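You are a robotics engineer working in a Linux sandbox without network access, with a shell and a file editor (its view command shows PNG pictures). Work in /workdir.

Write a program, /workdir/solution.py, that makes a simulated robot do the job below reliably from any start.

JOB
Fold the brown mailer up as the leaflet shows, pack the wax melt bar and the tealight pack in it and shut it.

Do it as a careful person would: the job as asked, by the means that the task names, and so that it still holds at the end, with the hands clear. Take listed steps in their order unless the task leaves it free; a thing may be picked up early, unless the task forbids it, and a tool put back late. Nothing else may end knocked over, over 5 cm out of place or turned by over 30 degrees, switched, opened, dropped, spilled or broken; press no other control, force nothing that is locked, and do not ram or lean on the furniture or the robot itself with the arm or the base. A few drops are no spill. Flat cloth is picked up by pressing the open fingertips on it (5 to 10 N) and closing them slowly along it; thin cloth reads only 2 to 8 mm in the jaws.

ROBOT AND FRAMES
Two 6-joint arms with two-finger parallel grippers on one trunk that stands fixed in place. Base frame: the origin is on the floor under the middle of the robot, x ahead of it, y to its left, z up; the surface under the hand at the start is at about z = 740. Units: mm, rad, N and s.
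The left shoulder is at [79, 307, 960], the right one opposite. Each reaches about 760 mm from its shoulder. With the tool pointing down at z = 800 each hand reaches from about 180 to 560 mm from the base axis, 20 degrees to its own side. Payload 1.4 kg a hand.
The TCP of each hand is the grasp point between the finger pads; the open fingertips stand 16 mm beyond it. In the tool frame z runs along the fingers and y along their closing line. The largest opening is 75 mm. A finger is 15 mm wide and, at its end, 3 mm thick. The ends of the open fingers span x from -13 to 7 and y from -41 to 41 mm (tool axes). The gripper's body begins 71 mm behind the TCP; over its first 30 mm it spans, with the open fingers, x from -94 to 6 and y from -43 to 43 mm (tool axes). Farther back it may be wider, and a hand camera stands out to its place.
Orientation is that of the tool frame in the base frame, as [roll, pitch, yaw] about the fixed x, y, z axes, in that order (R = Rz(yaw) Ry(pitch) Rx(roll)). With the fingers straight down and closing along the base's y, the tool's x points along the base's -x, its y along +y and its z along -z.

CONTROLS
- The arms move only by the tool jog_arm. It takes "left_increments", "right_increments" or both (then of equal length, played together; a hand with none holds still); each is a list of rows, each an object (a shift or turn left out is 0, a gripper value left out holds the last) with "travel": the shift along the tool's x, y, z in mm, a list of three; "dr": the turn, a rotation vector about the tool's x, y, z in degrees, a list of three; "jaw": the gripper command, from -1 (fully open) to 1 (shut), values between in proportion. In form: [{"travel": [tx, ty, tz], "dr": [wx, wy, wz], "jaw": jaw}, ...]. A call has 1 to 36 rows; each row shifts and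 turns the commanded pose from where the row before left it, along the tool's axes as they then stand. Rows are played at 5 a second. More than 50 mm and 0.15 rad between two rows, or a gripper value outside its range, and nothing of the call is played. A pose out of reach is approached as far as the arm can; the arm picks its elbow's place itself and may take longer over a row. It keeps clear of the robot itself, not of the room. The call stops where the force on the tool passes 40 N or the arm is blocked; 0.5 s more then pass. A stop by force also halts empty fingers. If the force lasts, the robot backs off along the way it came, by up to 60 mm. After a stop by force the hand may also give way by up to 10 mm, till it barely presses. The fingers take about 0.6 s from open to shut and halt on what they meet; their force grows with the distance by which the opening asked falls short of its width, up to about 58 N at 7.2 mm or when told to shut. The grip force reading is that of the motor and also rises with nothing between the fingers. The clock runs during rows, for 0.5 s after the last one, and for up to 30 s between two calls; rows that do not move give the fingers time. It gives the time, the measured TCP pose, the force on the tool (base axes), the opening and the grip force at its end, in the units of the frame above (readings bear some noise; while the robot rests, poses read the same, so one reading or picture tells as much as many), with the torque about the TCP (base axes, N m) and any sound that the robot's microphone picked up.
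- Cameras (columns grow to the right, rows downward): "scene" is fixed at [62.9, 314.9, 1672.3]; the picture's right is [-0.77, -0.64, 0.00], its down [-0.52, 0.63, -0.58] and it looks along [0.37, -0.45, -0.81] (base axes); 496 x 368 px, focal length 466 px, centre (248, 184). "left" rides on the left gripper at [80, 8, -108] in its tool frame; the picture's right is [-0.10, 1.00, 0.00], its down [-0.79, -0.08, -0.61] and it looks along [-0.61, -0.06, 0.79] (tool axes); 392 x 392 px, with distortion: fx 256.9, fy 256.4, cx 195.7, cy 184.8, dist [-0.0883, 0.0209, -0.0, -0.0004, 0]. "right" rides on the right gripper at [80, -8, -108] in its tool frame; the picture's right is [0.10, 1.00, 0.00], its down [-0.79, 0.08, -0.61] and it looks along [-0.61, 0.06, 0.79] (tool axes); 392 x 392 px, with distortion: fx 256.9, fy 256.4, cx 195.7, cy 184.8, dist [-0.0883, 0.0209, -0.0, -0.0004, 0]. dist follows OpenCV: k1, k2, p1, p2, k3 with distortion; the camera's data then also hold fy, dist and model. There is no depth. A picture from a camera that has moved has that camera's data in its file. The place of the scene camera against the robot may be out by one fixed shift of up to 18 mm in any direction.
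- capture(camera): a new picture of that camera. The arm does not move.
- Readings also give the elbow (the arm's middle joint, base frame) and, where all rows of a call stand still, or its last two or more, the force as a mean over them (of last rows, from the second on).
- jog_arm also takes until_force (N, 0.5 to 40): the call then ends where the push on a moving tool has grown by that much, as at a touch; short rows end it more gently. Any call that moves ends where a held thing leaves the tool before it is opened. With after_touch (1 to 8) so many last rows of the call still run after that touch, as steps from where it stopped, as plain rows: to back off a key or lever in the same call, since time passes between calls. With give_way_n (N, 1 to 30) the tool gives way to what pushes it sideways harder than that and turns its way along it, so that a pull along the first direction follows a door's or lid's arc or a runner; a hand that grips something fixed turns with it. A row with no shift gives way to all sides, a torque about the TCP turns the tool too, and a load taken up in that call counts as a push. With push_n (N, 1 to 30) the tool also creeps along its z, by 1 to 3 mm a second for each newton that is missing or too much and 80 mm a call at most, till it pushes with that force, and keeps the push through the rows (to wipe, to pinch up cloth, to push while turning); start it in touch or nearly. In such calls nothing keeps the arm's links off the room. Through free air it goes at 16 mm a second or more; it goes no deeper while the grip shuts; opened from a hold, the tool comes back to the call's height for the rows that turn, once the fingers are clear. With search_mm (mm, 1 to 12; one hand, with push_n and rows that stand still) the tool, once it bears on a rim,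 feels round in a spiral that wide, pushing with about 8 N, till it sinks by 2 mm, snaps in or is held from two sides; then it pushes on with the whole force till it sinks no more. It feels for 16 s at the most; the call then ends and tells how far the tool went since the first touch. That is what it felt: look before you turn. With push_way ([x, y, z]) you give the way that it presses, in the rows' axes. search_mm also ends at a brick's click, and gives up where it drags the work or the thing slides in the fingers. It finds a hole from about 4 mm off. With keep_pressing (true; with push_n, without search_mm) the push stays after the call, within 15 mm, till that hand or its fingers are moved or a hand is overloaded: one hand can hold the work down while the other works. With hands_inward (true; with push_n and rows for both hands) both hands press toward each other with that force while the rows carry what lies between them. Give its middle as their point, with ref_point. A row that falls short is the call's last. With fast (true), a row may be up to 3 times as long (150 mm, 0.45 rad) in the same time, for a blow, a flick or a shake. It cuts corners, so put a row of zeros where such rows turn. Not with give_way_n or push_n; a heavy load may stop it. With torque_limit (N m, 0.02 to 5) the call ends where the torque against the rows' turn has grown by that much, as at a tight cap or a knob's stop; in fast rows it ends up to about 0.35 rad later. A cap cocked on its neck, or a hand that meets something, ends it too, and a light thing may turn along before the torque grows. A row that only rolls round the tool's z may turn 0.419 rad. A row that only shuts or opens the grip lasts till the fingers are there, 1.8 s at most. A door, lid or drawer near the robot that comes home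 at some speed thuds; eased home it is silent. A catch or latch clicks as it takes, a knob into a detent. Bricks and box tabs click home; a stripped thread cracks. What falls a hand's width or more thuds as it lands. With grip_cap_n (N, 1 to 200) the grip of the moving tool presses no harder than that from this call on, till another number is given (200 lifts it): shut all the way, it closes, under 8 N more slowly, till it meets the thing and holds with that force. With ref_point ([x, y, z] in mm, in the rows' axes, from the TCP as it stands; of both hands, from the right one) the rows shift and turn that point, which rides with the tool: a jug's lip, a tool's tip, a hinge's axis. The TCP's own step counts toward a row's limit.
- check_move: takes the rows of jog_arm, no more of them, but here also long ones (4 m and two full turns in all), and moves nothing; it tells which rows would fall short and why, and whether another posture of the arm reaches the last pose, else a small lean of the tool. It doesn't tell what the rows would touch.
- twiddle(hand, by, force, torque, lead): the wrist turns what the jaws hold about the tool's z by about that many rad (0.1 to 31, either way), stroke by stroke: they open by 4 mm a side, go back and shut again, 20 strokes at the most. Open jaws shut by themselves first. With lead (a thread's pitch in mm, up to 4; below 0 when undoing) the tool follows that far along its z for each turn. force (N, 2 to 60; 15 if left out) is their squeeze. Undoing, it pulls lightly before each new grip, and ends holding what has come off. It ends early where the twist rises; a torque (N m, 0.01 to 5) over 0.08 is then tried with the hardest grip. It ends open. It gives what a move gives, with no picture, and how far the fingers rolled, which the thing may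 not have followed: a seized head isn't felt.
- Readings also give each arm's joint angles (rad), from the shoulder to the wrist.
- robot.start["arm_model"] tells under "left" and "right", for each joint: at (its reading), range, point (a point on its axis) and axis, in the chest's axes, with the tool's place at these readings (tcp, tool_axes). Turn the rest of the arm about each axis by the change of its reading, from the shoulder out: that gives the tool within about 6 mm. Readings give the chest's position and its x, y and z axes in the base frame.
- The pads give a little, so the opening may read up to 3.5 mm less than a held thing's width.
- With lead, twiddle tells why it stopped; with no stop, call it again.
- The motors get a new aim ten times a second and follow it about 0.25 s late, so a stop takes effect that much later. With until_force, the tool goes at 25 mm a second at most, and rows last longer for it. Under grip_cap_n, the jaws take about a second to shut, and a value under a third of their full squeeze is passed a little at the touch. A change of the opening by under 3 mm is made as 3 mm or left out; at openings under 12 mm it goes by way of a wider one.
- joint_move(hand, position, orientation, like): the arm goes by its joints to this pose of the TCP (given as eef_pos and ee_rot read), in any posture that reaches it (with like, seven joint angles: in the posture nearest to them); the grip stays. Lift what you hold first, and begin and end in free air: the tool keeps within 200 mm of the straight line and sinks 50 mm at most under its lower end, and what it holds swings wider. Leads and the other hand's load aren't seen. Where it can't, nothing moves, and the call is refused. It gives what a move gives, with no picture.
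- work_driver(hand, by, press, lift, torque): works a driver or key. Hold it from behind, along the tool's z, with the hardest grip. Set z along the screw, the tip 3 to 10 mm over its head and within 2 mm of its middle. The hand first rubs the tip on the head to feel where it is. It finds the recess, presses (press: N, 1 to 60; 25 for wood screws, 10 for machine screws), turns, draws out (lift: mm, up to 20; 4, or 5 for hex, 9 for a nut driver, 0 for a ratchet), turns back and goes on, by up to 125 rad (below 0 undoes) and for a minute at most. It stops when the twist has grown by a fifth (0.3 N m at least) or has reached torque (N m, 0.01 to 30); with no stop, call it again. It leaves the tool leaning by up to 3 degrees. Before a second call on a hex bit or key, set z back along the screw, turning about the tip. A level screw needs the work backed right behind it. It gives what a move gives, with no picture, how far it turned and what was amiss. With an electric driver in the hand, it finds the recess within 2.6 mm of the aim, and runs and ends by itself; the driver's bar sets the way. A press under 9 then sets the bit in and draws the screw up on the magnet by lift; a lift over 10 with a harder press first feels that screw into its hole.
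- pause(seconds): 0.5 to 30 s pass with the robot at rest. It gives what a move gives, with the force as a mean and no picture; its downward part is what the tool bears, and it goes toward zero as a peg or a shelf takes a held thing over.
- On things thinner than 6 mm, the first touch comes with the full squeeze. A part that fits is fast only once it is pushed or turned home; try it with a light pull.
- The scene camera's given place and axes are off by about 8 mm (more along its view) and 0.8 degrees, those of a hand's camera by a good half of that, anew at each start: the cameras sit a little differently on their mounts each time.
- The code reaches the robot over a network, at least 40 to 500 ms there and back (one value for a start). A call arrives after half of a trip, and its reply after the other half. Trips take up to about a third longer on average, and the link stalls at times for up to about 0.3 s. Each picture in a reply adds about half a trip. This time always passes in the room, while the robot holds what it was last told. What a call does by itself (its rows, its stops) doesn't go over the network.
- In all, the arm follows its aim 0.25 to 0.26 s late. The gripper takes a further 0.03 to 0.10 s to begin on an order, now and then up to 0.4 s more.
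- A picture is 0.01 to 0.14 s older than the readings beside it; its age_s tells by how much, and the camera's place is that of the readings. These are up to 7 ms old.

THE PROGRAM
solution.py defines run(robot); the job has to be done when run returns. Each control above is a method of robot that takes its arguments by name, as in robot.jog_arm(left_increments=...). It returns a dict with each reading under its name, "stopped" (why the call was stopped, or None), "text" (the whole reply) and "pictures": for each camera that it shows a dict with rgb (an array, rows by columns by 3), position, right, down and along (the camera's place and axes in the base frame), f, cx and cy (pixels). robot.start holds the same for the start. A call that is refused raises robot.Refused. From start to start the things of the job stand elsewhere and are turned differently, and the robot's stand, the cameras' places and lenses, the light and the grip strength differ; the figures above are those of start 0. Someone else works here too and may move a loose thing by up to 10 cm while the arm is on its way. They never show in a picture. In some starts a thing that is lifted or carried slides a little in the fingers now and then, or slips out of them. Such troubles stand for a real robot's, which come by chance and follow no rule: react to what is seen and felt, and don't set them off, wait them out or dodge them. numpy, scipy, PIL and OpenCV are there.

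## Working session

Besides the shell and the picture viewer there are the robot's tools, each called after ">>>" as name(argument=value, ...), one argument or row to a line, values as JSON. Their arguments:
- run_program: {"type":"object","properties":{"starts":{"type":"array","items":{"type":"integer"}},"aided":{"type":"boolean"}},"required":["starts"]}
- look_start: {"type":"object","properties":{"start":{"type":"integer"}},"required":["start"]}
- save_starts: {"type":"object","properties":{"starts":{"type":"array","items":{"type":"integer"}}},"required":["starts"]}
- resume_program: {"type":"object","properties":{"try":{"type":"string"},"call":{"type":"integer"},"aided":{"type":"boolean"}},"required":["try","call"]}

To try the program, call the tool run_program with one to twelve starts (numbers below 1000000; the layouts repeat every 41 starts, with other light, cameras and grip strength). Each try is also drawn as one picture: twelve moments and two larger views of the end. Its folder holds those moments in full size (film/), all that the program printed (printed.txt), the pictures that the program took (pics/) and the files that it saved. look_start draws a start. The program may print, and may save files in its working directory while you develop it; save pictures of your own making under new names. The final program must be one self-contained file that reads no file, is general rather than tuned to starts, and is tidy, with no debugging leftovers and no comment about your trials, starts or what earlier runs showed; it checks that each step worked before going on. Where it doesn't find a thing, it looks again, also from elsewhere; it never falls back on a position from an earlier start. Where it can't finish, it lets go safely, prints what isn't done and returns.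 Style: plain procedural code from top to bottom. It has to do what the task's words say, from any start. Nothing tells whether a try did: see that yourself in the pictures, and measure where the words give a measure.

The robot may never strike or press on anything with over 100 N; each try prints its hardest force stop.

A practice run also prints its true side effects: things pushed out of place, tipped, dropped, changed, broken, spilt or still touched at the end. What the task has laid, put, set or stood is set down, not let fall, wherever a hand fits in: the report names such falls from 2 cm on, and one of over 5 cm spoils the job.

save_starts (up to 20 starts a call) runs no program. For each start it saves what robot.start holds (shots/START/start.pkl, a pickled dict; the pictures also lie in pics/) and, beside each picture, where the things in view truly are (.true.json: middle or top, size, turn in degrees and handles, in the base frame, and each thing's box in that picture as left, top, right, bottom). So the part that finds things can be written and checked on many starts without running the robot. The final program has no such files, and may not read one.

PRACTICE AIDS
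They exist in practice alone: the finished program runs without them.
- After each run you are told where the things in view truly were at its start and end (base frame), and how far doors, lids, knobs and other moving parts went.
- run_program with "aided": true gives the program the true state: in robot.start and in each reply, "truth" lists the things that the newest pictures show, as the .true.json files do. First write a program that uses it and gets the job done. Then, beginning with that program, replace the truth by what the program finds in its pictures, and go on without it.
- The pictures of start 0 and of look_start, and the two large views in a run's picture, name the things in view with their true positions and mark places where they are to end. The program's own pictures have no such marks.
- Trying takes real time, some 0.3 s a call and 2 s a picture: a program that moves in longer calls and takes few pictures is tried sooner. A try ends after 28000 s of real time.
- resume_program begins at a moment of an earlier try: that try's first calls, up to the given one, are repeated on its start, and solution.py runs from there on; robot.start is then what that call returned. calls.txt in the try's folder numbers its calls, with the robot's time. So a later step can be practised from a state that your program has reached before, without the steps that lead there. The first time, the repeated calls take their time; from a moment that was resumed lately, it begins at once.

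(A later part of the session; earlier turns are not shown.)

```bash
cd /workdir/dev; python3 replay.py 086_start1 | awk '{printf "%s | ", $0} NR%2==0{print ""}'; python3 replay.py 086_start8 | awk '{printf "%s | ", $0} NR%2==0{print ""}';  python3 replay.py 086_start35 8 28 29 30 31 34 >/dev/null
```

```text
 0 survey    q0.70 d[  7   0  -1] t-0/0 6s  |  1 bring_bla q0.39 d[  1 -12   1] t-0/0 0s  | 
 2 bring_bla q0.72 d[ -5  -4   0] t1/0 0s  |  3 bring_bla q0.79 d[ -2  -3   0] t1/0 0s  | 
 4 bring_bla q0.76 d[ -2  -4  -0] t1/0 0s  |  5 lift_lid  q0.74 d[ -4  -2  -0] t1/0 0s  | 
 6 lift_lid  q0.80 d[ -4  -0  -0] t0/0 0s  |  7 crease_fl q0.62 d[ -1   0  -0] t-0/0 2s  | 
 8 start_fro q0.64 d[ -4  -4  -0] t6/6 1s  |  9 raise_fro q0.68 d[ -4  -4  -0] t8/8 1s  | 
10 raise_bac q0.65 d[ -5  -2  -0] t0/0 0s  | 11 raise_bac q0.61 d[ -1  -5  -0] t-0/0 0s  | 
12 turn_mail q0.55 d[ -1  -4  -0] t-0/0 0s  | 13 turn_mail q0.60 d[ -0  -0   0] t0/0 0s  | 
14 turn_mail q0.64 d[ -6   1  -0] t0/0 0s  | 15 fold_righ q0.67 d[ -2  -1  -0] t0/0 0s  | 
16 fold_righ q0.66 d[ -2  -2  -0] t0/0 2s  | 17 fold_righ q0.66 d[ -1  -2  -0] t0/0 2s rt -5/-0~3 | 
18 change_ha q0.54 d[ -2  -1  -0] t0/0 0s rt -5/-0~3 | 19 fold_left q0.60 d[ -2  -1  -0] t0/0 0s rt -6/-0~4 | 
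20 fold_left q0.59 d[ -3  -1  -0] t0/0 2s rt -6/-0~4 | 21 fold_left q0.63 d[ -3  -1   0] t0/0 2s rt -6/-0~4 | 
22 raise_lef q0.57 d[ -1   1  -0] t0/0 2s rt -6/-0~4 | 23 raise_lef q0.68 d[ -1  -1  -0] t0/0 0s rt -6/-0~4 | 
24 square_ba q-0.28 d[-15   1   0] t0/47 0s rt -6/-0~4 |  0 survey    q0.74 d[  3  -1  -0] t-0/0 5s  |  1 bring_bla q0.70 d[  3   1  -0] t-0/0 0s  | 
 2 bring_bla q0.66 d[  4  -2  -0] t0/0 0s  |  3 lift_lid  q0.72 d[  1  -1  -1] t-0/0 0s  | 
 4 lift_lid  q0.68 d[  1  -1  -0] t-0/0 0s  |  5 crease_fl q0.61 d[  4   1  -0] t-0/0 1s  | 
 6 start_fro q0.65 d[  4  -2  -1] t7/8 2s  |  7 raise_fro q0.74 d[  3  -1  -1] t7/9 2s front 115/81~1 | 
 8 raise_bac q0.47 d[  3   1  -1] t0/0 0s front 113/75~4 |  9 raise_bac q0.42 d[  3  -0  -1] t0/0 0s front 113/74~5 | 
10 turn_mail q0.39 d[  2  -1  -1] t0/0 0s front 112/74~3 | 11 turn_mail q0.40 d[  1   0  -1] t0/0 0s front 106/74~2 | 
12 turn_mail q0.47 d[  2   0  -1] t0/0 0s front 107/74~2 | 13 fold_righ q0.41 d[  0   1  -1] t0/0 0s front 103/68~2 | 
14 fold_righ q0.41 d[  0   0   0] t-0/0 1s front 101/68~2 rfe 90/75~4 | 15 fold_righ q0.47 d[  1  -1   0] t-1/0 1s front 101/67~2 lfe -6/-1~3 rfe 89/75~2 | 
16 change_ha q0.37 d[  2  -1  -0] t-1/0 0s front 100/67~1 lfe -8/-1~2 rfe 89/75~2 | 17 fold_left q0.43 d[  2  -3  -1] t-0/1 0s front 97/70~1 lfe -7/-1~2 rfe 89/75~1 | 
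18 fold_left q0.51 d[  3  -1  -1] t0/0 2s front 90/69~1 lfe 78/87~4 rfe 89/75~1 | 19 fold_left q0.51 d[  2  -1  -1] t-0/0 2s front 89/69~1 lfe 77/87~3 rfe 89/75~1 | 
```

View /workdir/v/m.png

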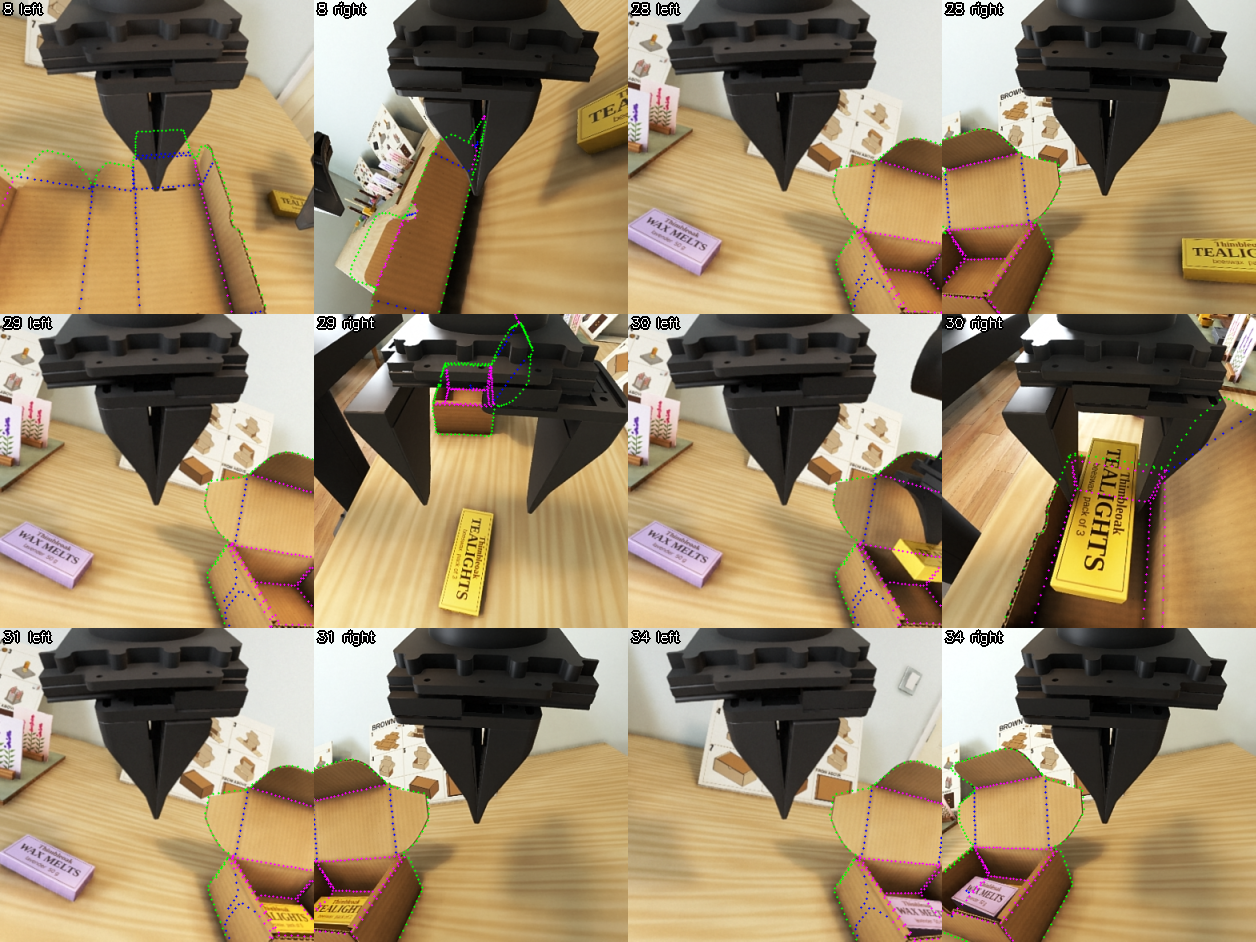

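```bash
cd /workdir/dev; python3 replay.py 086_start8 7 8 10 11 >/dev/null
```

```text
(no output)
```

View /workdir/v/m.png

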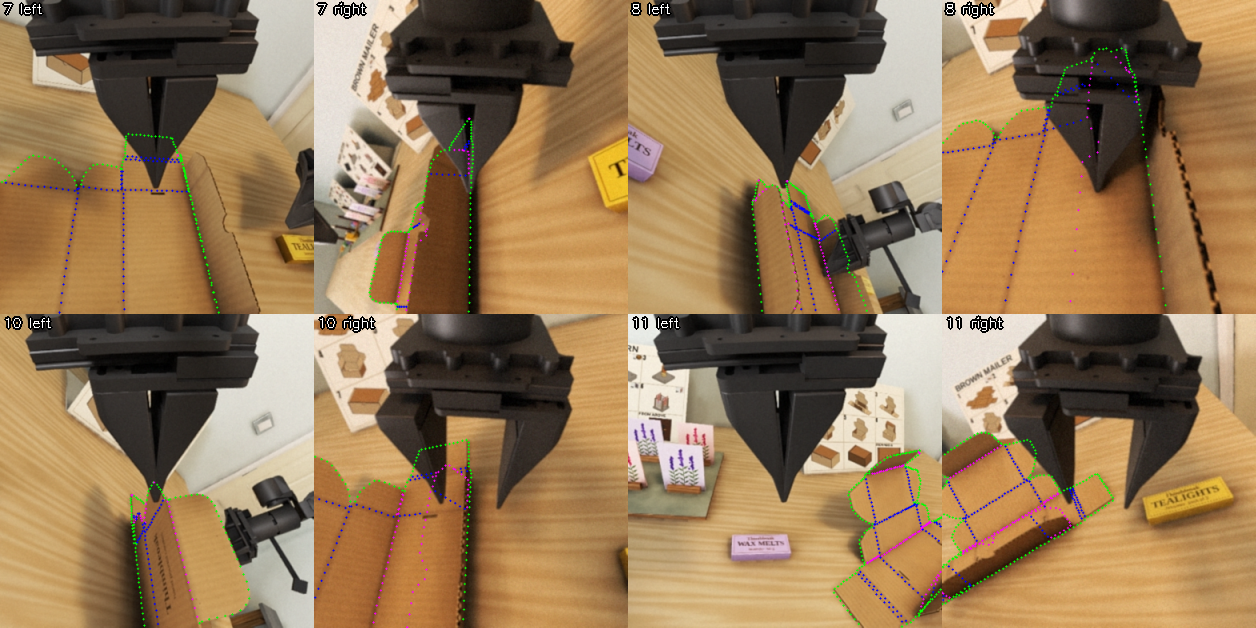

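```bash
cd /workdir/dev; wc -l *.py b.sh; cat b.sh; cat motion.py
```

```text
    47 dbg.py
     7 dry.py
     1 exp.py
     1 from.py
   593 job.py
    35 kin.py
    34 lib0.py
     9 loop.py
    89 main.py
    49 model.py
    17 mont.py
   322 motion.py
    14 off.py
    19 plot.py
    48 pv.py
    27 replay.py
   197 see.py
   374 steps.py
    16 t1.py
    49 t2.py
    17 t3.py
    27 t4.py
    22 t5.py
    15 t6.py
   133 track.py
    11 truth.py
     1 upto.py
    13 v1.py
     9 v2.py
    20 vis0.py
    12 b.sh
  2228 total
#!/bin/bash
# usage: b.sh [-r run mark] files...
cd /workdir/dev
if [ "$1" = -r ]; then R=$(ls -d ../runs/$2*); M=$3; shift 3; cat "$@" > ../solution.py
python3 - $R $M <<'P'
import sys,pickle,base64,os,types
m=pickle.load(open(sys.argv[1]+'/marks.pkl','rb'))
if sys.argv[2] not in m: print('marks:',list(m)); sys.exit()
b=m[sys.argv[2]]; open('../solution.py','a').write('\nRESUME=%r\n'%base64.b64encode(b))
print('resume',os.path.basename(sys.argv[1]),'call',pickle.loads(b)[1])
P
else cat "$@" > ../solution.py; fi
import numpy as np
import cv2
from types import SimpleNamespace
from scipy.spatial.transform import Rotation

# ---------------------------------------------------------------- geometry

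SIDES = ("left", "right")
SIGN = {"left": -1, "right": 1}
OTHER = {"left": "right", "right": "left"}
TABLE_Z = 740.0
EX, EY, EZ = np.eye(3)


def vec(*values):
    return np.array(values, float)


def sind(degrees):
    return np.sin(np.radians(degrees))


def cosd(degrees):
    return np.cos(np.radians(degrees))


def wrap(degrees):
    return (degrees + 180) % 360 - 180


def unit(v):
    v = np.asarray(v, float)
    return v / np.linalg.norm(v)


def turn(rotvec):
    return cv2.Rodrigues(np.asarray(rotvec, float))[0]


def rotvec_of(matrix):
    return Rotation.from_matrix(matrix).as_rotvec()


def about(axis, degrees):
    return turn(unit(axis) * np.radians(degrees))


def frame(rotation=np.eye(3), origin=(0, 0, 0)):
    result = np.eye(4)
    result[:3, :3], result[:3, 3] = rotation, origin
    return result


def apply(transform, points):
    return np.asarray(points, float) @ transform[:3, :3].T + transform[:3, 3]


def invert(transform):
    return frame(transform[:3, :3].T, -transform[:3, :3].T @ transform[:3, 3])


def blend(a, b, share):
    rotation = a[:3, :3] @ turn(share * rotvec_of(a[:3, :3].T @ b[:3, :3]))
    return frame(rotation, a[:3, 3] + share * (b[:3, 3] - a[:3, 3]))


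def flat_pose(x, y, degrees):
    return frame(about(EZ, degrees), (x, y, TABLE_Z))


def heading(pose):
    return np.degrees(np.arctan2(pose[1, 0], pose[0, 0]))


def tool(point, along, edge):
    """Fingertip pose: fingers pointing `along`, their straight edge facing `edge`."""
    z = unit(along)
    x = unit(edge - z * (z @ edge))
    return frame(np.stack([x, np.cross(z, x), z], 1), point)


# ---------------------------------------------------------------- arms

JOINTS = [0, 1, 3, 4, 5, 6]
TIP = frame(origin=(0, 0, 16))
STIFFNESS = vec(80, 80, 80, 10, 10, 10)
LAG = np.radians([0.31, 1.08, 0.85, 1.0, 0.87, 0.8])
SAG = np.radians([0.0, 0.5, 0.5, 10.0, 13.0, 10.0])
ROW_MM, ROW_RAD = 46.0, 0.14
NO_ERROR = np.zeros(9)

state = SimpleNamespace()


class Trouble(Exception):
    """A step did not work and cannot be repeated."""


def set_up(robot):
    state.robot, state.reply, state.arms, state.clicks = robot, robot.start, {}, 0
    chest = vec(*robot.start["chest position"])
    for side in SIDES:
        model = robot.start["arm_model"][side]
        home = frame(Rotation.from_matrix(np.array(model["tool_axes"]).T).as_matrix(), model["tcp"] + chest)
        arm = SimpleNamespace(
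            at=np.array(model["at"])[JOINTS], limits=np.array(model["range"])[JOINTS],
            points=np.array(model["point"])[JOINTS] + chest,
            axes=np.array([unit(model["axis"][j]) for j in JOINTS]), home=home @ TIP,
            jaw=-1.0, error=NO_ERROR, lean=np.zeros(6), force=np.zeros(3), adrift=False)
        state.arms[side] = arm
        arm.aim = read_tip(side)
        arm.goal = read_joints(side)


def forward(side, q, error=NO_ERROR):
    """Fingertip pose, Jacobian and joint places at the readings q; an arm's error is six angles and a shift."""
    arm = state.arms[side]
    rotation, shift, q = np.eye(3), error[6:], q + error[:6]
    points, axes = np.empty((6, 3)), np.empty((6, 3))
    for j in range(6):
        points[j], axes[j] = rotation @ arm.points[j] + shift, rotation @ arm.axes[j]
        rotation = rotation @ turn(arm.axes[j] * (q[j] - arm.at[j]))
        shift = points[j] - rotation @ arm.points[j]
    pose = frame(rotation, shift) @ arm.home
    return pose, np.vstack([np.cross(axes, pose[:3, 3] - points).T, axes.T]), points


def inverse(side, pose, q, error=NO_ERROR, margin=0.035):
    """Joint angles for a fingertip pose; where it is out of reach the lean gives way, not the place."""
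    low, high = state.arms[side].limits.T + [[margin], [-margin]]
    low = np.maximum(low, [-9, -9, 0.42, -9, -9, -9])
    weight = vec(1, 1, 1, 25, 25, 25)
    q = np.clip(q, low, high)
    for _ in range(60):
        now, jacobian, _ = forward(side, q, error)
        miss = np.r_[pose[:3, 3] - now[:3, 3], cv2.Rodrigues(pose[:3, :3] @ now[:3, :3].T)[0].ravel()]
        jacobian = jacobian * weight[:, None]
        for _ in range(3):
            step = np.linalg.solve(jacobian.T @ jacobian + 2.0 * np.eye(6), jacobian.T @ (miss * weight))
            stuck = ((q <= low) & (step < 0)) | ((q >= high) & (step > 0))
            if not stuck.any():
                break
            jacobian[:, stuck] = 0
        q = np.clip(q + step * min(1.0, 0.3 / (np.abs(step).max() + 1e-9)), low, high)
        if np.abs(step).max() < 1e-4:
            break
    return q, np.linalg.norm(miss[:3]), np.degrees(np.linalg.norm(miss[3:]))


def read_tip(side):
    rotation = Rotation.from_euler("xyz", state.reply[side + "_ee_rot"]).as_matrix()
    return frame(rotation, state.reply[side + "_eef_pos"]) @ TIP


def read_joints(side):
    return inverse(side, read_tip(side), np.array(state.reply[side + "_joint angles"])[JOINTS], margin=-0.05)[0]


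def tip(side):
    """Where the fingertips are, with the measured error of this arm taken out."""
    return forward(side, read_joints(side), state.arms[side].error)[0]


def goal(side):
    return forward(side, state.arms[side].goal, state.arms[side].error)[0]


def opening_of(side):
    return state.reply[side + "_opening"]


def jaw_for(opening):
    return float(np.clip(1 - opening / 37.5, -1, 1))


def way(pose, force=(0, 0, 0), opening=None):
    return SimpleNamespace(pose=pose, force=np.asarray(force, float), opening=opening)


def sag(side, q):
    """By how much each joint must be led to bear the part of the hand's weight that the motors miss."""
    pose, jacobian, points = forward(side, q)
    return SAG * np.cross(jacobian[3:].T, apply(pose, (-30, 0, -130)) - points)[:, 2] / 1000


def order_for(side, q, force=np.zeros(3)):
    """The aim that brings the joints to q: each is led by its friction and by the wanted force."""
    arm = state.arms[side]
    arm.lean = np.clip(arm.lean + (q - arm.goal) / np.radians(0.12), -1, 1)
    arm.goal, arm.force = q, force
    torque = forward(side, q)[1][:3].T @ force / 1000
    order = q + LAG * arm.lean + sag(side, q) + torque / STIFFNESS
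    return forward(side, np.clip(order, *(arm.limits.T + [[0.005], [-0.005]])))[0]


def plan_rows(side, ways, shares):
    """Rows that lead along straight lines through the waypoints."""
    arm = state.arms[side]
    rows, start, force = [], goal(side), arm.force
    for point, part in zip(ways, shares):
        for share in part:
            q, miss, lean = inverse(side, blend(start, point.pose, share), arm.goal, arm.error)
            rows.append((order_for(side, q, force + (point.force - force) * share), point.opening))
        if miss > 2 or lean > 6 or q[4] < 0.25: print('IK', side, 'miss %.0f lean %.0f' % (miss, lean), np.round(q, 2).tolist())
        start, force = point.pose, point.force
    return rows


def spread(span, speed, last):
    """Shares of a stretch at the ends of its rows; a last stretch slows down, so that the arm does not overshoot."""
    brake = [mm for mm in (12.0, 3.0) if last and mm < 0.6 * min(span, speed / 5)]
    cruise = 1 - max(brake, default=0) / max(span, 1e-6)
    count = max(1, int(np.ceil(cruise * span / (speed / 5) - 0.2)))
    return list(np.linspace(0, cruise, count + 1)[1:]) + [1 - mm / span for mm in brake[1:]] + [1.0] * bool(brake)


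def posture(side, pose):
    """Joint angles for a pose, found from the middle of the joints' ranges."""
    arm = state.arms[side]
    offset = pose[:3, 3] - arm.points[0]
    swing = np.arctan2(offset[1], offset[0]) * arm.axes[0, 2]
    found = [inverse(side, pose, vec(swing, 0.4, 1.7, 0.6, 1.3, roll), arm.error) for roll in (0, -1.4, 1.4)]
    return min(found, key=lambda result: round(result[1] + result[2]))


def fly(speed=220, **hands):
    """Go through free air by the joints; the fingertips keep above the straight line between both ends."""
    ends = {side: way(point) if isinstance(point, np.ndarray) else point for side, point in hands.items()}
    joints = {side: (state.arms[side].goal, posture(side, end.pose)[0]) for side, end in ends.items()}
    spans = [max(np.linalg.norm((ends[side].pose - goal(side))[:3, 3]), 170 * np.abs(b - a).max()) for side, (a, b) in joints.items()]
    shares = spread(max(spans), speed, True)
    rows = {side: [] for side in ends}
    for side, (a, b) in joints.items():
        first, last = forward(side, a)[0][:3, 3], forward(side, b)[0][:3, 3]
        for share in shares:
            q = a + share * (b - a)
            pose = frame(forward(side, q)[0][:3, :3], first + share * (last - first))
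            rows[side].append((order_for(side, inverse(side, pose, q)[0]), ends[side].opening))
    done = play(rows)
    for side in ends:
        if state.arms[side].adrift:
            anchor(side)
    return done


def anchor(side):
    """In free air: state the aim outright, since after a stop it is known only roughly."""
    arm = state.arms[side]
    pose = arm.aim @ invert(TIP)
    state.reply = state.robot.joint_move(hand=side, position=pose[:3, 3].tolist(), like=state.reply[side + "_joint angles"],
                                         orientation=Rotation.from_matrix(pose[:3, :3]).as_euler("xyz").tolist())
    arm.adrift = False


def play(rows, **options):
    """Send absolute fingertip aims, row by row, as increments; long rows are split."""
    increments = {side: [] for side in rows}
    for k in range(len(next(iter(rows.values())))):
        steps = {side: invert(state.arms[side].aim @ invert(TIP)) @ rows[side][k][0] @ invert(TIP) for side in rows}
        parts = max(int(np.ceil(max(np.linalg.norm(step[:3, 3]) / ROW_MM,
                                    np.linalg.norm(rotvec_of(step[:3, :3])) / ROW_RAD, 1e-9))) for step in steps.values())
        for side, step in steps.items():
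            arm = state.arms[side]
            arm.aim, opening = rows[side][k]
            if opening is not None:
                arm.jaw = jaw_for(opening)
            for part in range(parts):
                piece = invert(blend(np.eye(4), step, part / parts)) @ blend(np.eye(4), step, (part + 1) / parts)
                increments[side].append({"travel": piece[:3, 3].tolist(), "jaw": arm.jaw,
                                         "dr": np.degrees(rotvec_of(piece[:3, :3])).tolist()})
    total = len(next(iter(increments.values())))
    for first in range(0, total, 36):
        state.reply = state.robot.jog_arm(**{side + "_increments": part[first:first + 36]
                                             for side, part in increments.items()}, **options)
        state.clicks += "click" in state.reply["text"]
        fault = state.reply["stopped"] or next((line for line in state.reply["text"].splitlines() if "short" in line), None)
        if fault:
            print("STOP", fault)
            if STRICT: raise Trouble(fault)
            for side in SIDES:
                arm = state.arms[side]
                arm.aim, arm.goal, arm.force = read_tip(side), read_joints(side), np.zeros(3)
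                arm.adrift = True
            return False
    return True


def move(speed=100, rest=0, options={}, **hands):
    """Move one or both hands through poses or waypoints at `speed` mm/s."""
    paths = {}
    for side, path in hands.items():
        path = path if isinstance(path, list) else [path]
        paths[side] = [way(point) if isinstance(point, np.ndarray) else point for point in path]
    length = max(len(path) for path in paths.values())
    spans = np.zeros(length)
    for side, path in paths.items():
        path += [path[-1]] * (length - len(path))
        poses = [goal(side)] + [point.pose for point in path]
        for k, (a, b) in enumerate(zip(poses, poses[1:])):
            spans[k] = max(spans[k], np.linalg.norm(b[:3, 3] - a[:3, 3]), 200 * np.linalg.norm(rotvec_of(a[:3, :3].T @ b[:3, :3])))
    shares = [spread(span, speed, k == length - 1) for k, span in enumerate(spans)]
    rows = {side: plan_rows(side, path, shares) for side, path in paths.items()}
    return play({side: part + [part[-1]] * rest for side, part in rows.items()}, **options)


def felt(side):
    """Force of the fingertips on the work, from the give of the joints."""
    arm = state.arms[side]
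    q = read_joints(side)
    order = inverse(side, arm.aim, q, margin=-0.05)[0]
    torque = STIFFNESS * (order - q - sag(side, q))
    doubt = STIFFNESS * LAG
    jacobian = forward(side, q)[1][:3].T / 1000
    return np.linalg.lstsq(jacobian / doubt[:, None], torque / doubt, rcond=None)[0]


def touch(side, pose, depth=5.0, height=12.0):
    """Set the fingertips down near `pose` and stay where they landed."""
    move(speed=120, **{side: frame(origin=(0, 0, height)) @ pose})
    move(speed=35, rest=1, **{side: frame(origin=(0, 0, -depth)) @ pose})
    state.arms[side].goal = read_joints(side)
    return tip(side)
```

```bash
cd /workdir/dev; cat model.py see.py track.py
```

```text
# ---------------------------------------------------------------- the mailer

HALF_DEPTH, WALL, LID, FLAP = 51.5, 63.0, 99.6, 58.0
FLAP_TIP = HALF_DEPTH + WALL + LID + FLAP
FRONT, BACK = -1, 1
WORK_X = 405.0


def cut_panels():
    """Each panel's parent and its outline on the flat blank; the first two corners lie on its crease."""
    def symmetric(half):
        return [(-half[0][0], half[0][1])] + half + [(-x, y) for x, y in half[:0:-1]]

    panels = {"base": (None, symmetric([(88.2, -51.5), (88.2, 51.5)])),
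              "front": ("base", [(-x, -y) for x, y in symmetric([(84.9, 51.5), (84.9, 114.5), (12, 114.5), (8, 106), (0.1, 103)])]),
              "back": ("base", symmetric([(84.9, 51.5), (84.9, 114.5)])),
              "lid": ("back", symmetric([(77.1, 114.5), (77.1, 214.1)])),
              "flap": ("lid", symmetric([(72, 214.1), (72, 252), (66.5, 266.5), (52, 272)]))}
    ear = [(84.9, 113), (84.9, 55), (128, 55), (131.5, 59), (131.5, 97), (108, 111)]
    for side in SIDES:
        for name, parent, outline in (
                ("back ear", "back", ear), ("front ear", "front", [(x, -y) for x, y in ear[1::-1] + ear[:1:-1]]),
                ("outer", "base", [(88.2, 53), (88.2, -53), (151.3, -53), (151.3, 53)]),
                ("top", side + " outer", [(151.3, 51), (151.3, -51), (158.2, -51), (158.2, 51)]),
                ("inner", side + " top", [(158.2, 49), (158.2, -49), (219.3, -46), (219.3, 46)]),
                ("lid wing", "lid", [(77.1, 209), (77.1, 116), (90, 119), (105, 129), (120, 146), (130, 160), (130, 190)])):
            if side == "left":
                outline = [(-x, y) for x, y in outline[1::-1] + outline[:1:-1]]
            panels[f"{side} {name}"] = (parent, outline)
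    return {name: (parent, np.array([(x, y, 1.5) for x, y in outline])) for name, (parent, outline) in panels.items()}


PANELS = cut_panels()
HINGES = list(PANELS)[1:]


def fold(angles):
    """Where each panel is, in the mailer's frame, at these angles of the creases."""
    poses = {"base": np.eye(4)}
    for name in HINGES:
        parent, outline = PANELS[name]
        rotation = about(outline[1] - outline[0], angles[name])
        poses[name] = poses[parent] @ frame(rotation, outline[0] - rotation @ outline[0])
    return poses


def corner(name, point):
    return apply(fold(state.angles)[name], (*point, 1.5))

# ---------------------------------------------------------------- finding the mailer's edges in a picture

NAMES = list(PANELS)
MAP_CORNER = vec(-225, -120)
OUTLINE, CREASE, CORNER, FINGER = range(4)


def map_panels():
    """A picture of the flat blank, a pixel to the millimetre, that holds each panel's number."""
    numbers = np.full((400, 450), -1, np.int16)
    for number, (_, outline) in enumerate(PANELS.values()):
        cv2.fillPoly(numbers, [np.int32(np.round((outline[:, :2] - MAP_CORNER) * 16))], number, shift=4)
    return numbers


PANEL_MAP = map_panels()


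def panel_at(points):
    column, row = np.clip(np.round(points[..., :2] - MAP_CORNER), 0, (449, 399)).astype(int).T
    return PANEL_MAP[row, column].T


def cut_edges():
    """Short pieces of all cuts and creases: their panel and their two ends on the flat blank."""
    pieces = []
    for number, (_, outline) in enumerate(PANELS.values()):
        for a, b in zip(outline, np.roll(outline, -1, 0)):
            ends = np.linspace(a, b, 1 + max(1, round(np.linalg.norm(b - a) / 8)))
            for p, q in zip(ends, ends[1:]):
                beyond = panel_at((p + q) / 2 + 1.2 * np.cross(unit(b - a), EZ))
                if np.linalg.norm(b - a) > 3 and (beyond < 0 or PANELS[NAMES[beyond]][0] != NAMES[number]):
                    pieces.append((number, p, q))
    return np.array([piece[0] for piece in pieces]), np.array([piece[1:] for piece in pieces])


EDGE_PANEL, EDGE_ENDS = cut_edges()


def pixels(picture, points):
    """Where points, given in the camera's frame, are in its picture."""
    xy = points[..., :2] / np.maximum(points[..., 2:], 1.0)
    k1, k2 = picture.get("dist", (0, 0))[:2]
    r2 = np.minimum((xy ** 2).sum(-1, keepdims=True), 2.0)
    return xy * (1 + k1 * r2 + k2 * r2 ** 2) * (picture["f"], picture.get("fy", picture["f"])) + (picture["cx"], picture["cy"])


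def placed(poses, panels, points):
    return np.einsum("nij,n...j->n...i", poses[panels, :3, :3], points) + poses[panels, :3, 3].reshape(-1, *[1] * (points.ndim - 2), 3)


def first_hit(poses, points):
    """The panel that the line of sight through each point meets first, and at what share of the way to the point."""
    eyes = -np.einsum("kji,kj->ki", poses[:, :3, :3], poses[:, :3, 3])[:, None]
    sights = points @ poses[:, :3, :3]
    share = (1.5 - eyes[..., 2]) / (sights[..., 2] + 1e-9)
    met = (panel_at(eyes + share[..., None] * sights) == np.arange(len(poses))[:, None]) & (share > 0)
    share = np.where(met, share, np.inf)
    return np.where(met.any(0), share.argmin(0), -1), share.min(0)


def colour_layers(rgb):
    """Redness, lightness and a mask of the robot's dark hand."""
    logs = np.log(cv2.GaussianBlur(rgb.astype(np.float32), (0, 0), 0.6) + 6)
    soft = cv2.blur(logs, (5, 5))
    hand = np.uint8((soft[..., 0] - soft[..., 2] < 0.42) & (soft[..., 0] < 4.75))
    hand = cv2.dilate(cv2.morphologyEx(hand, cv2.MORPH_OPEN, np.ones((5, 5))), np.ones((7, 7)))
    return np.dstack([logs[..., 0] - logs[..., 1], logs[..., 1], 1 - hand]).astype(np.float32)


def edges_in_view(picture, poses, everywhere=False):
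    """The pieces of edge that the camera should see; `poses` are those of the panels in the camera's frame."""
    ends = placed(poses, EDGE_PANEL, EDGE_ENDS)
    middle = ends.mean(1)
    distance = np.linalg.norm(middle, axis=1)
    spot = pixels(picture, middle)
    inside = (spot > 0).all(1) & (spot < picture["rgb"].shape[1::-1]).all(1)
    chosen = np.flatnonzero((middle[:, 2] > 30) & (inside | everywhere))
    chosen = chosen[(1 - first_hit(poses, middle[chosen])[1]) * distance[chosen] < 4]
    ends, middle, distance, spot = ends[chosen], middle[chosen], distance[chosen, None], spot[chosen]
    face = poses[EDGE_PANEL[chosen], :3, 2]
    across = np.cross(ends[:, 1] - ends[:, 0], middle)
    across /= np.linalg.norm(across, axis=1, keepdims=True) + 1e-9
    near, far = (first_hit(poses, middle + sign * across * (1.5 + distance / 150))[0] for sign in (-1, 1))
    across[(near < 0) & (far >= 0)] *= -1
    outline = (near < 0) != (far < 0)
    flat = (near >= 0) & (far >= 0) & ((poses[near, :3, 2] * poses[far, :3, 2]).sum(1) > 0.9)
    toward = np.where(outline, (face * across).sum(1), -(face * middle).sum(1))
    lift = 1.5 * np.sign(toward)[:, None]
    run = pixels(picture, ends[:, 1]) - pixels(picture, ends[:, 0])
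    length = np.linalg.norm(run, axis=1) + 1e-9
    normal = run[:, ::-1] * (1, -1) / length[:, None]
    normal *= np.sign((normal * (pixels(picture, middle + across) - spot)).sum(1))[:, None]
    return SimpleNamespace(panel=EDGE_PANEL[chosen], point=EDGE_ENDS[chosen].mean(1) + lift * EZ, normal=normal, length=length,
                           spot=pixels(picture, middle + lift * face), kind=np.where(outline, OUTLINE, np.where(flat, CREASE, CORNER)),
                           pitch=np.clip(0.6 * picture["f"] / distance[:, 0], 1, 2))


def likeness(layers, edges, reach):
    """How much more the picture looks like each piece of edge than like anything else, at each shift across it."""
    across = np.arange(-reach - 4, reach + 5)[:, None, None] * (edges.normal * edges.pitch[:, None])[:, None, None]
    along = np.linspace(-1, 1, 7)[:, None] * (edges.normal[:, ::-1] * (1, -1) * np.clip(edges.length / 2, 4, 9)[:, None])[:, None, None]
    grid = np.float32(edges.spot[:, None, None] + across + along)
    strips = cv2.remap(layers, grid.reshape(len(grid), -1, 2), None, cv2.INTER_LINEAR).reshape(*grid.shape[:3], 3)
    red, light, free = strips.mean(2).transpose(2, 0, 1)

    def band(layer, *shifts):
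        return sum(layer[:, 4 + shift:5 + shift + 2 * reach] for shift in shifts) / len(shifts)

    step = band(red, -1, -2, -3, -4) - band(red, 1, 2, 3, 4)
    jump = band(light, -1, -2) - band(light, 1, 2)
    line = np.minimum(band(light, -3, -4), band(light, 3, 4)) - band(light, 0)
    odds = np.choose(edges.kind[:, None], [
        2.2 * np.tanh(step / 0.06) + 1.2 * np.tanh(abs(jump) / 0.08) - 1.6,
        3.0 * np.tanh(line / 0.04) - 1.2,
        2.0 * np.tanh(np.maximum(abs(jump) / 0.12, line / 0.06)) - 1.2,
        4.0 * np.tanh(-jump / 0.6) - 1.5])
    card = edges.kind[:, None] != FINGER
    open_view = (band(free, -4, 0, 4) > 0.9) | ~card
    return np.float32(np.exp((odds - 3 * (card & (band(red, -2, -3, -4) < 0.12))) * open_view)), open_view[:, reach]


def climb(odds, weight, slopes, centre, starts, blurs):
    """From many starts, the likeliest parameters; they are scaled to be standard normal beforehand."""
    width, guess = odds.shape[1], starts
    for blur in blurs:
        table = np.log(0.3 + 0.7 * cv2.GaussianBlur(odds, (0, 1), blur, borderType=cv2.BORDER_REFLECT))
        rise = np.gradient(table, axis=1) * weight[:, None]
        pace = np.linalg.inv(np.eye(len(centre)) + slopes.T @ (slopes * (0.5 * weight / (blur ** 2 + 1))[:, None]))
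        for _ in range(8):
            shift = np.clip((guess - centre) @ slopes.T + width // 2, 0, width - 1.001)
            cell, rest = shift.astype(int) + width * np.arange(len(odds)), shift % 1
            guess = guess + ((rise.take(cell) * (1 - rest) + rise.take(cell + 1) * rest) @ slopes - guess) @ pace
        match = table.take(cell) * (1 - rest) + table.take(cell + 1) * rest
        order = np.argsort(0.5 * (guess ** 2).sum(1) - match @ weight)[:max(1, len(guess) // 3)]
        guess = guess[order]
    return guess[0], match[order[0]]


def align(picture, layers, belief, moving, poses_at, edges_of=edges_in_view):
    """Fit the edges to a picture. `poses_at` gives the parts' poses in the camera's frame; it depends on `moving`."""
    root = np.linalg.cholesky(belief.spread + 1e-12 * np.eye(len(belief.mean)))
    steps = 0.02 * np.sqrt(np.diag(belief.spread))[moving] + 1e-9
    guess, random = np.zeros(len(root)), np.random.default_rng(0)
    for reach, count, blurs in ((48, 250, (6, 4, 2.5, 1.5, 1)), (16, 20, (2.5, 1.5, 1)), (6, 1, (1, 0.7))):
        now = belief.mean + root @ guess
        edges = edges_of(picture, poses_at(now))
        if len(edges.kind) < 12:
            return belief

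        def shifts(values):
            return (pixels(picture, placed(poses_at(values), edges.panel, edges.point)) * edges.normal).sum(1) / edges.pitch

        rest = shifts(now)
        slopes = np.array([(shifts(now + step * axis) - rest) / step for step, axis in zip(steps, np.eye(len(now))[moving])]).T @ root[moving]
        odds, open_view = likeness(layers, edges, reach)
        weight = np.minimum(edges.length, 12) / 24
        starts = guess + random.normal(size=(count, len(guess))) * np.linspace(0, reach / 40, count)[:, None]
        guess, match = climb(odds, weight, slopes, guess, starts, blurs)
    trust = 0.3 * weight * (match > 0.3)
    spread = root @ np.linalg.inv(np.eye(len(root)) + slopes.T @ (slopes * trust[:, None])) @ root.T
    return SimpleNamespace(mean=belief.mean + root @ guess, spread=(spread + spread.T) / 2, seen=belief.seen + weight @ open_view,
                           score=belief.score + match @ weight - 0.5 * guess @ guess)


def belief_of(mean, spread):
    return SimpleNamespace(mean=mean, spread=spread, score=0.0, seen=0.0)


def given_pose(picture):
    axes = np.array([picture["right"], picture["down"], picture["along"]]).T
    return frame(Rotation.from_matrix(axes).as_matrix(), picture["position"])


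def finger_edges(picture, poses):
    """The outline of the open fingertips."""
    outline = np.array([(-25, 37.5, -20), (-5, 37.5, 0), (5.5, 37.5, 0), (5.5, 39.3, 0), (7, 40.5, -10), (7, 42.3, -20), (7, 44.3, -30)])
    marks = np.concatenate([np.linspace(a, b, 3, endpoint=False) for a, b in zip(outline, outline[1:])])
    ends = np.concatenate([np.stack([marks[:-1], marks[1:]], 1), np.stack([marks[1:], marks[:-1]], 1) * (1, -1, 1)])
    spots = pixels(picture, apply(poses[0], ends))
    run = spots[:, 1] - spots[:, 0]
    ones = np.ones(len(ends), int)
    return SimpleNamespace(panel=0 * ones, point=ends.mean(1), spot=spots.mean(1), length=12 * ones, pitch=ones, kind=FINGER * ones,
                           normal=run[:, ::-1] * (1, -1) / np.linalg.norm(run, axis=1, keepdims=True))


def find_mount(side, picture):
    """Where a hand's camera truly sits, from the open fingertips in its picture."""
    mount = invert(read_tip(side)) @ given_pose(picture)

    def corrected(values):
        return mount @ frame(turn(values[:3]), values[3:])

    found = align(picture, colour_layers(picture["rgb"]), belief_of(np.zeros(6), np.diag([0.008] * 3 + [3.0] * 3) ** 2),
                  np.arange(6), lambda values: invert(corrected(values))[None], finger_edges)
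    return corrected(found.mean)

# ---------------------------------------------------------------- keeping track of the mailer and the hands
# One vector holds what is not known exactly: the mailer's x, y and heading, its tilt about the back crease, the
# angles of its creases, a steady and a wandering part of each arm's error, and the error of the scene camera.

TILT = 3
SLOT = {name: 4 + k for k, name in enumerate(HINGES)}
STEADY = {"left": np.arange(20, 29), "right": np.arange(29, 38)}
WANDER = {"left": np.arange(38, 47), "right": np.arange(47, 56)}
SCENE = np.arange(56, 62)
WANDER_SIZE = np.r_[np.radians([0.25, 0.25, 0.25, 0.6, 0.5, 0.5]), 1.5, 1.5, 2.0]


def start_tracking():
    spread = np.zeros((62, 62))
    spread[SCENE, SCENE] = vec(0.012, 0.012, 0.012, 10, 10, 14) ** 2
    for side in SIDES:
        steady = np.diag(np.r_[np.radians([1.5, 3, 4.5, 4.5, 2.5, 2.5]), 10, 10, 10] ** 2)
        at_tip = np.hstack([forward(side, read_joints(side))[1][:3], np.eye(3)])
        gain = steady @ at_tip.T @ np.linalg.inv(at_tip @ steady @ at_tip.T + 8 ** 2 * np.eye(3))
        spread[np.ix_(STEADY[side], STEADY[side])] = steady - gain @ at_tip @ steady
        spread[WANDER[side], WANDER[side]] = WANDER_SIZE ** 2
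        state.arms[side].last_seen = np.zeros(9)
    state.belief = belief_of(np.zeros(62), spread)


def assume(belief, slots, values, doubts):
    """The belief with some of its values set anew."""
    mean, spread = belief.mean.copy(), belief.spread.copy()
    mean[slots], spread[slots], spread[:, slots] = values, 0, 0
    spread[slots, slots] = np.square(doubts)
    return belief_of(mean, spread)


def expect(box=None, mm=0, degrees=0, tilt=(0, 0.7), **creases):
    """Note what the last moves should have done; a crease is given as (angle or None for unchanged, doubt)."""
    belief = assume(state.belief, TILT, *tilt)
    if box is not None:
        belief.mean[:3] = *box[:2, 3], heading(box)
    belief.spread[:3, :3] += np.diag([mm, mm, degrees]) ** 2
    for name, (angle, doubt) in creases.items():
        belief = assume(belief, SLOT[name], belief.mean[SLOT[name]] if angle is None else angle, doubt)
    adopt(belief)


def adopt(belief):
    state.belief, state.box = belief, flat_pose(*belief.mean[:3])
    state.angles = {name: belief.mean[slot] for name, slot in SLOT.items()}
    for side in SIDES:
        state.arms[side].error = belief.mean[STEADY[side]] + belief.mean[WANDER[side]]


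def panel_poses(values):
    angles = {name: values[slot] + values[TILT] * (name == "back") for name, slot in SLOT.items()}
    rotation, hinge = about(-EX, values[TILT]), HALF_DEPTH * EY
    return flat_pose(*values[:3]) @ frame(rotation, hinge - rotation @ hinge) @ np.array(list(fold(angles).values()))


def take_view(camera):
    picture = state.robot.capture(camera=camera)["pictures"][camera]
    view = SimpleNamespace(camera=camera, picture=picture, layers=colour_layers(picture["rgb"]))
    if camera in SIDES:
        arm, view.joints = state.arms[camera], read_joints(camera)
        now = np.r_[view.joints, arm.force / 20]
        kept = np.exp(-0.05 - np.linalg.norm(now - arm.last_seen) / 0.5)
        arm.last_seen, wander = now, WANDER[camera]
        for values in (state.belief.mean, state.belief.spread, state.belief.spread.T):
            values[wander] *= kept
        state.belief.spread[wander, wander] += (1 - kept ** 2) * WANDER_SIZE ** 2
    return view


def camera_pose(view, values):
    if view.camera == "scene":
        return given_pose(view.picture) @ frame(turn(values[SCENE[:3]]), values[SCENE[3:]])
    error = values[STEADY[view.camera]] + values[WANDER[view.camera]]
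    return forward(view.camera, view.joints, error)[0] @ state.arms[view.camera].mount


def fit(views, belief):
    belief = belief_of(belief.mean, belief.spread)
    for view in views:
        own = SCENE if view.camera == "scene" else np.r_[STEADY[view.camera], WANDER[view.camera]]
        belief = align(view.picture, view.layers, belief, np.r_[:20, own],
                       lambda values: invert(camera_pose(view, values)) @ panel_poses(values))
    return belief


def quality(belief):
    return belief.score / (belief.seen + 20)


def likely_places(view, count=3):
    """Search the whole table for the mailer's outline, as it is folded now."""
    values, found = state.belief.mean.copy(), []
    to_camera = invert(camera_pose(view, values))
    red = cv2.blur(view.layers[..., 0], (3, 3))
    shifts = np.array([(x, y, 0) for x in range(-150, 171, 10) for y in range(-260, 221, 10)]) @ to_camera[:3, :3].T
    for degrees in range(-180, 180, 6):
        values[:3] = 420, 0, degrees
        poses = to_camera @ panel_poses(values)
        edges = edges_in_view(view.picture, poses, everywhere=True)
        rim = np.flatnonzero(edges.kind == OUTLINE)[::2]
        spots = pixels(view.picture, placed(poses, edges.panel[rim], edges.point[rim]) + shifts[:, None])
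        inner, outer = (cv2.remap(np.dstack([red, view.layers[..., 2]]), np.float32(spots + side * edges.normal[rim]), None, cv2.INTER_LINEAR)
                        for side in (-4, 4))
        score = (np.clip(inner[..., 0] - outer[..., 0], -0.06, 0.08) * inner[..., 1] * outer[..., 1]).sum(1)
        found.append((score.max(), *(shifts[score.argmax()] @ to_camera[:3, :3])[:2] + (420, 0), degrees))
    places = []
    for _, *place in sorted(found, reverse=True):
        if all(abs(wrap(place[2] - other[2])) > 15 for other in places):
            places.append(place)
    return places[:count]


def search(views):
    """The best fit, wherever on the table the mailer is."""
    fits = [fit(views[k:] + views[:k], assume(state.belief, [0, 1, 2], place, (25, 25, 5)))
            for k, view in enumerate(views) for place in likely_places(view)]
    return max(fits, key=lambda belief: belief.score)


def best_fit(views, unsure=()):
    """Fit the pictures from what is expected; each unsure crease is also tried at all other angles."""
    prior = state.belief
    prior.spread[:20, :20] += np.diag([1.2, 1.2, 0.6, 0.3] + [1.2] * 16) ** 2
    best = max(fit(views, prior), fit(views[::-1], prior), key=lambda belief: belief.score)
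    for name in unsure:
        trials = [assume(prior, SLOT[name], angle, 10) for angle in range(0, 125, 20)]
        trial, found = max(((trial, fit(views, trial)) for trial in trials), key=lambda pair: pair[1].score)
        if found.score > best.score + 2:
            prior, best = trial, found
    return best
```

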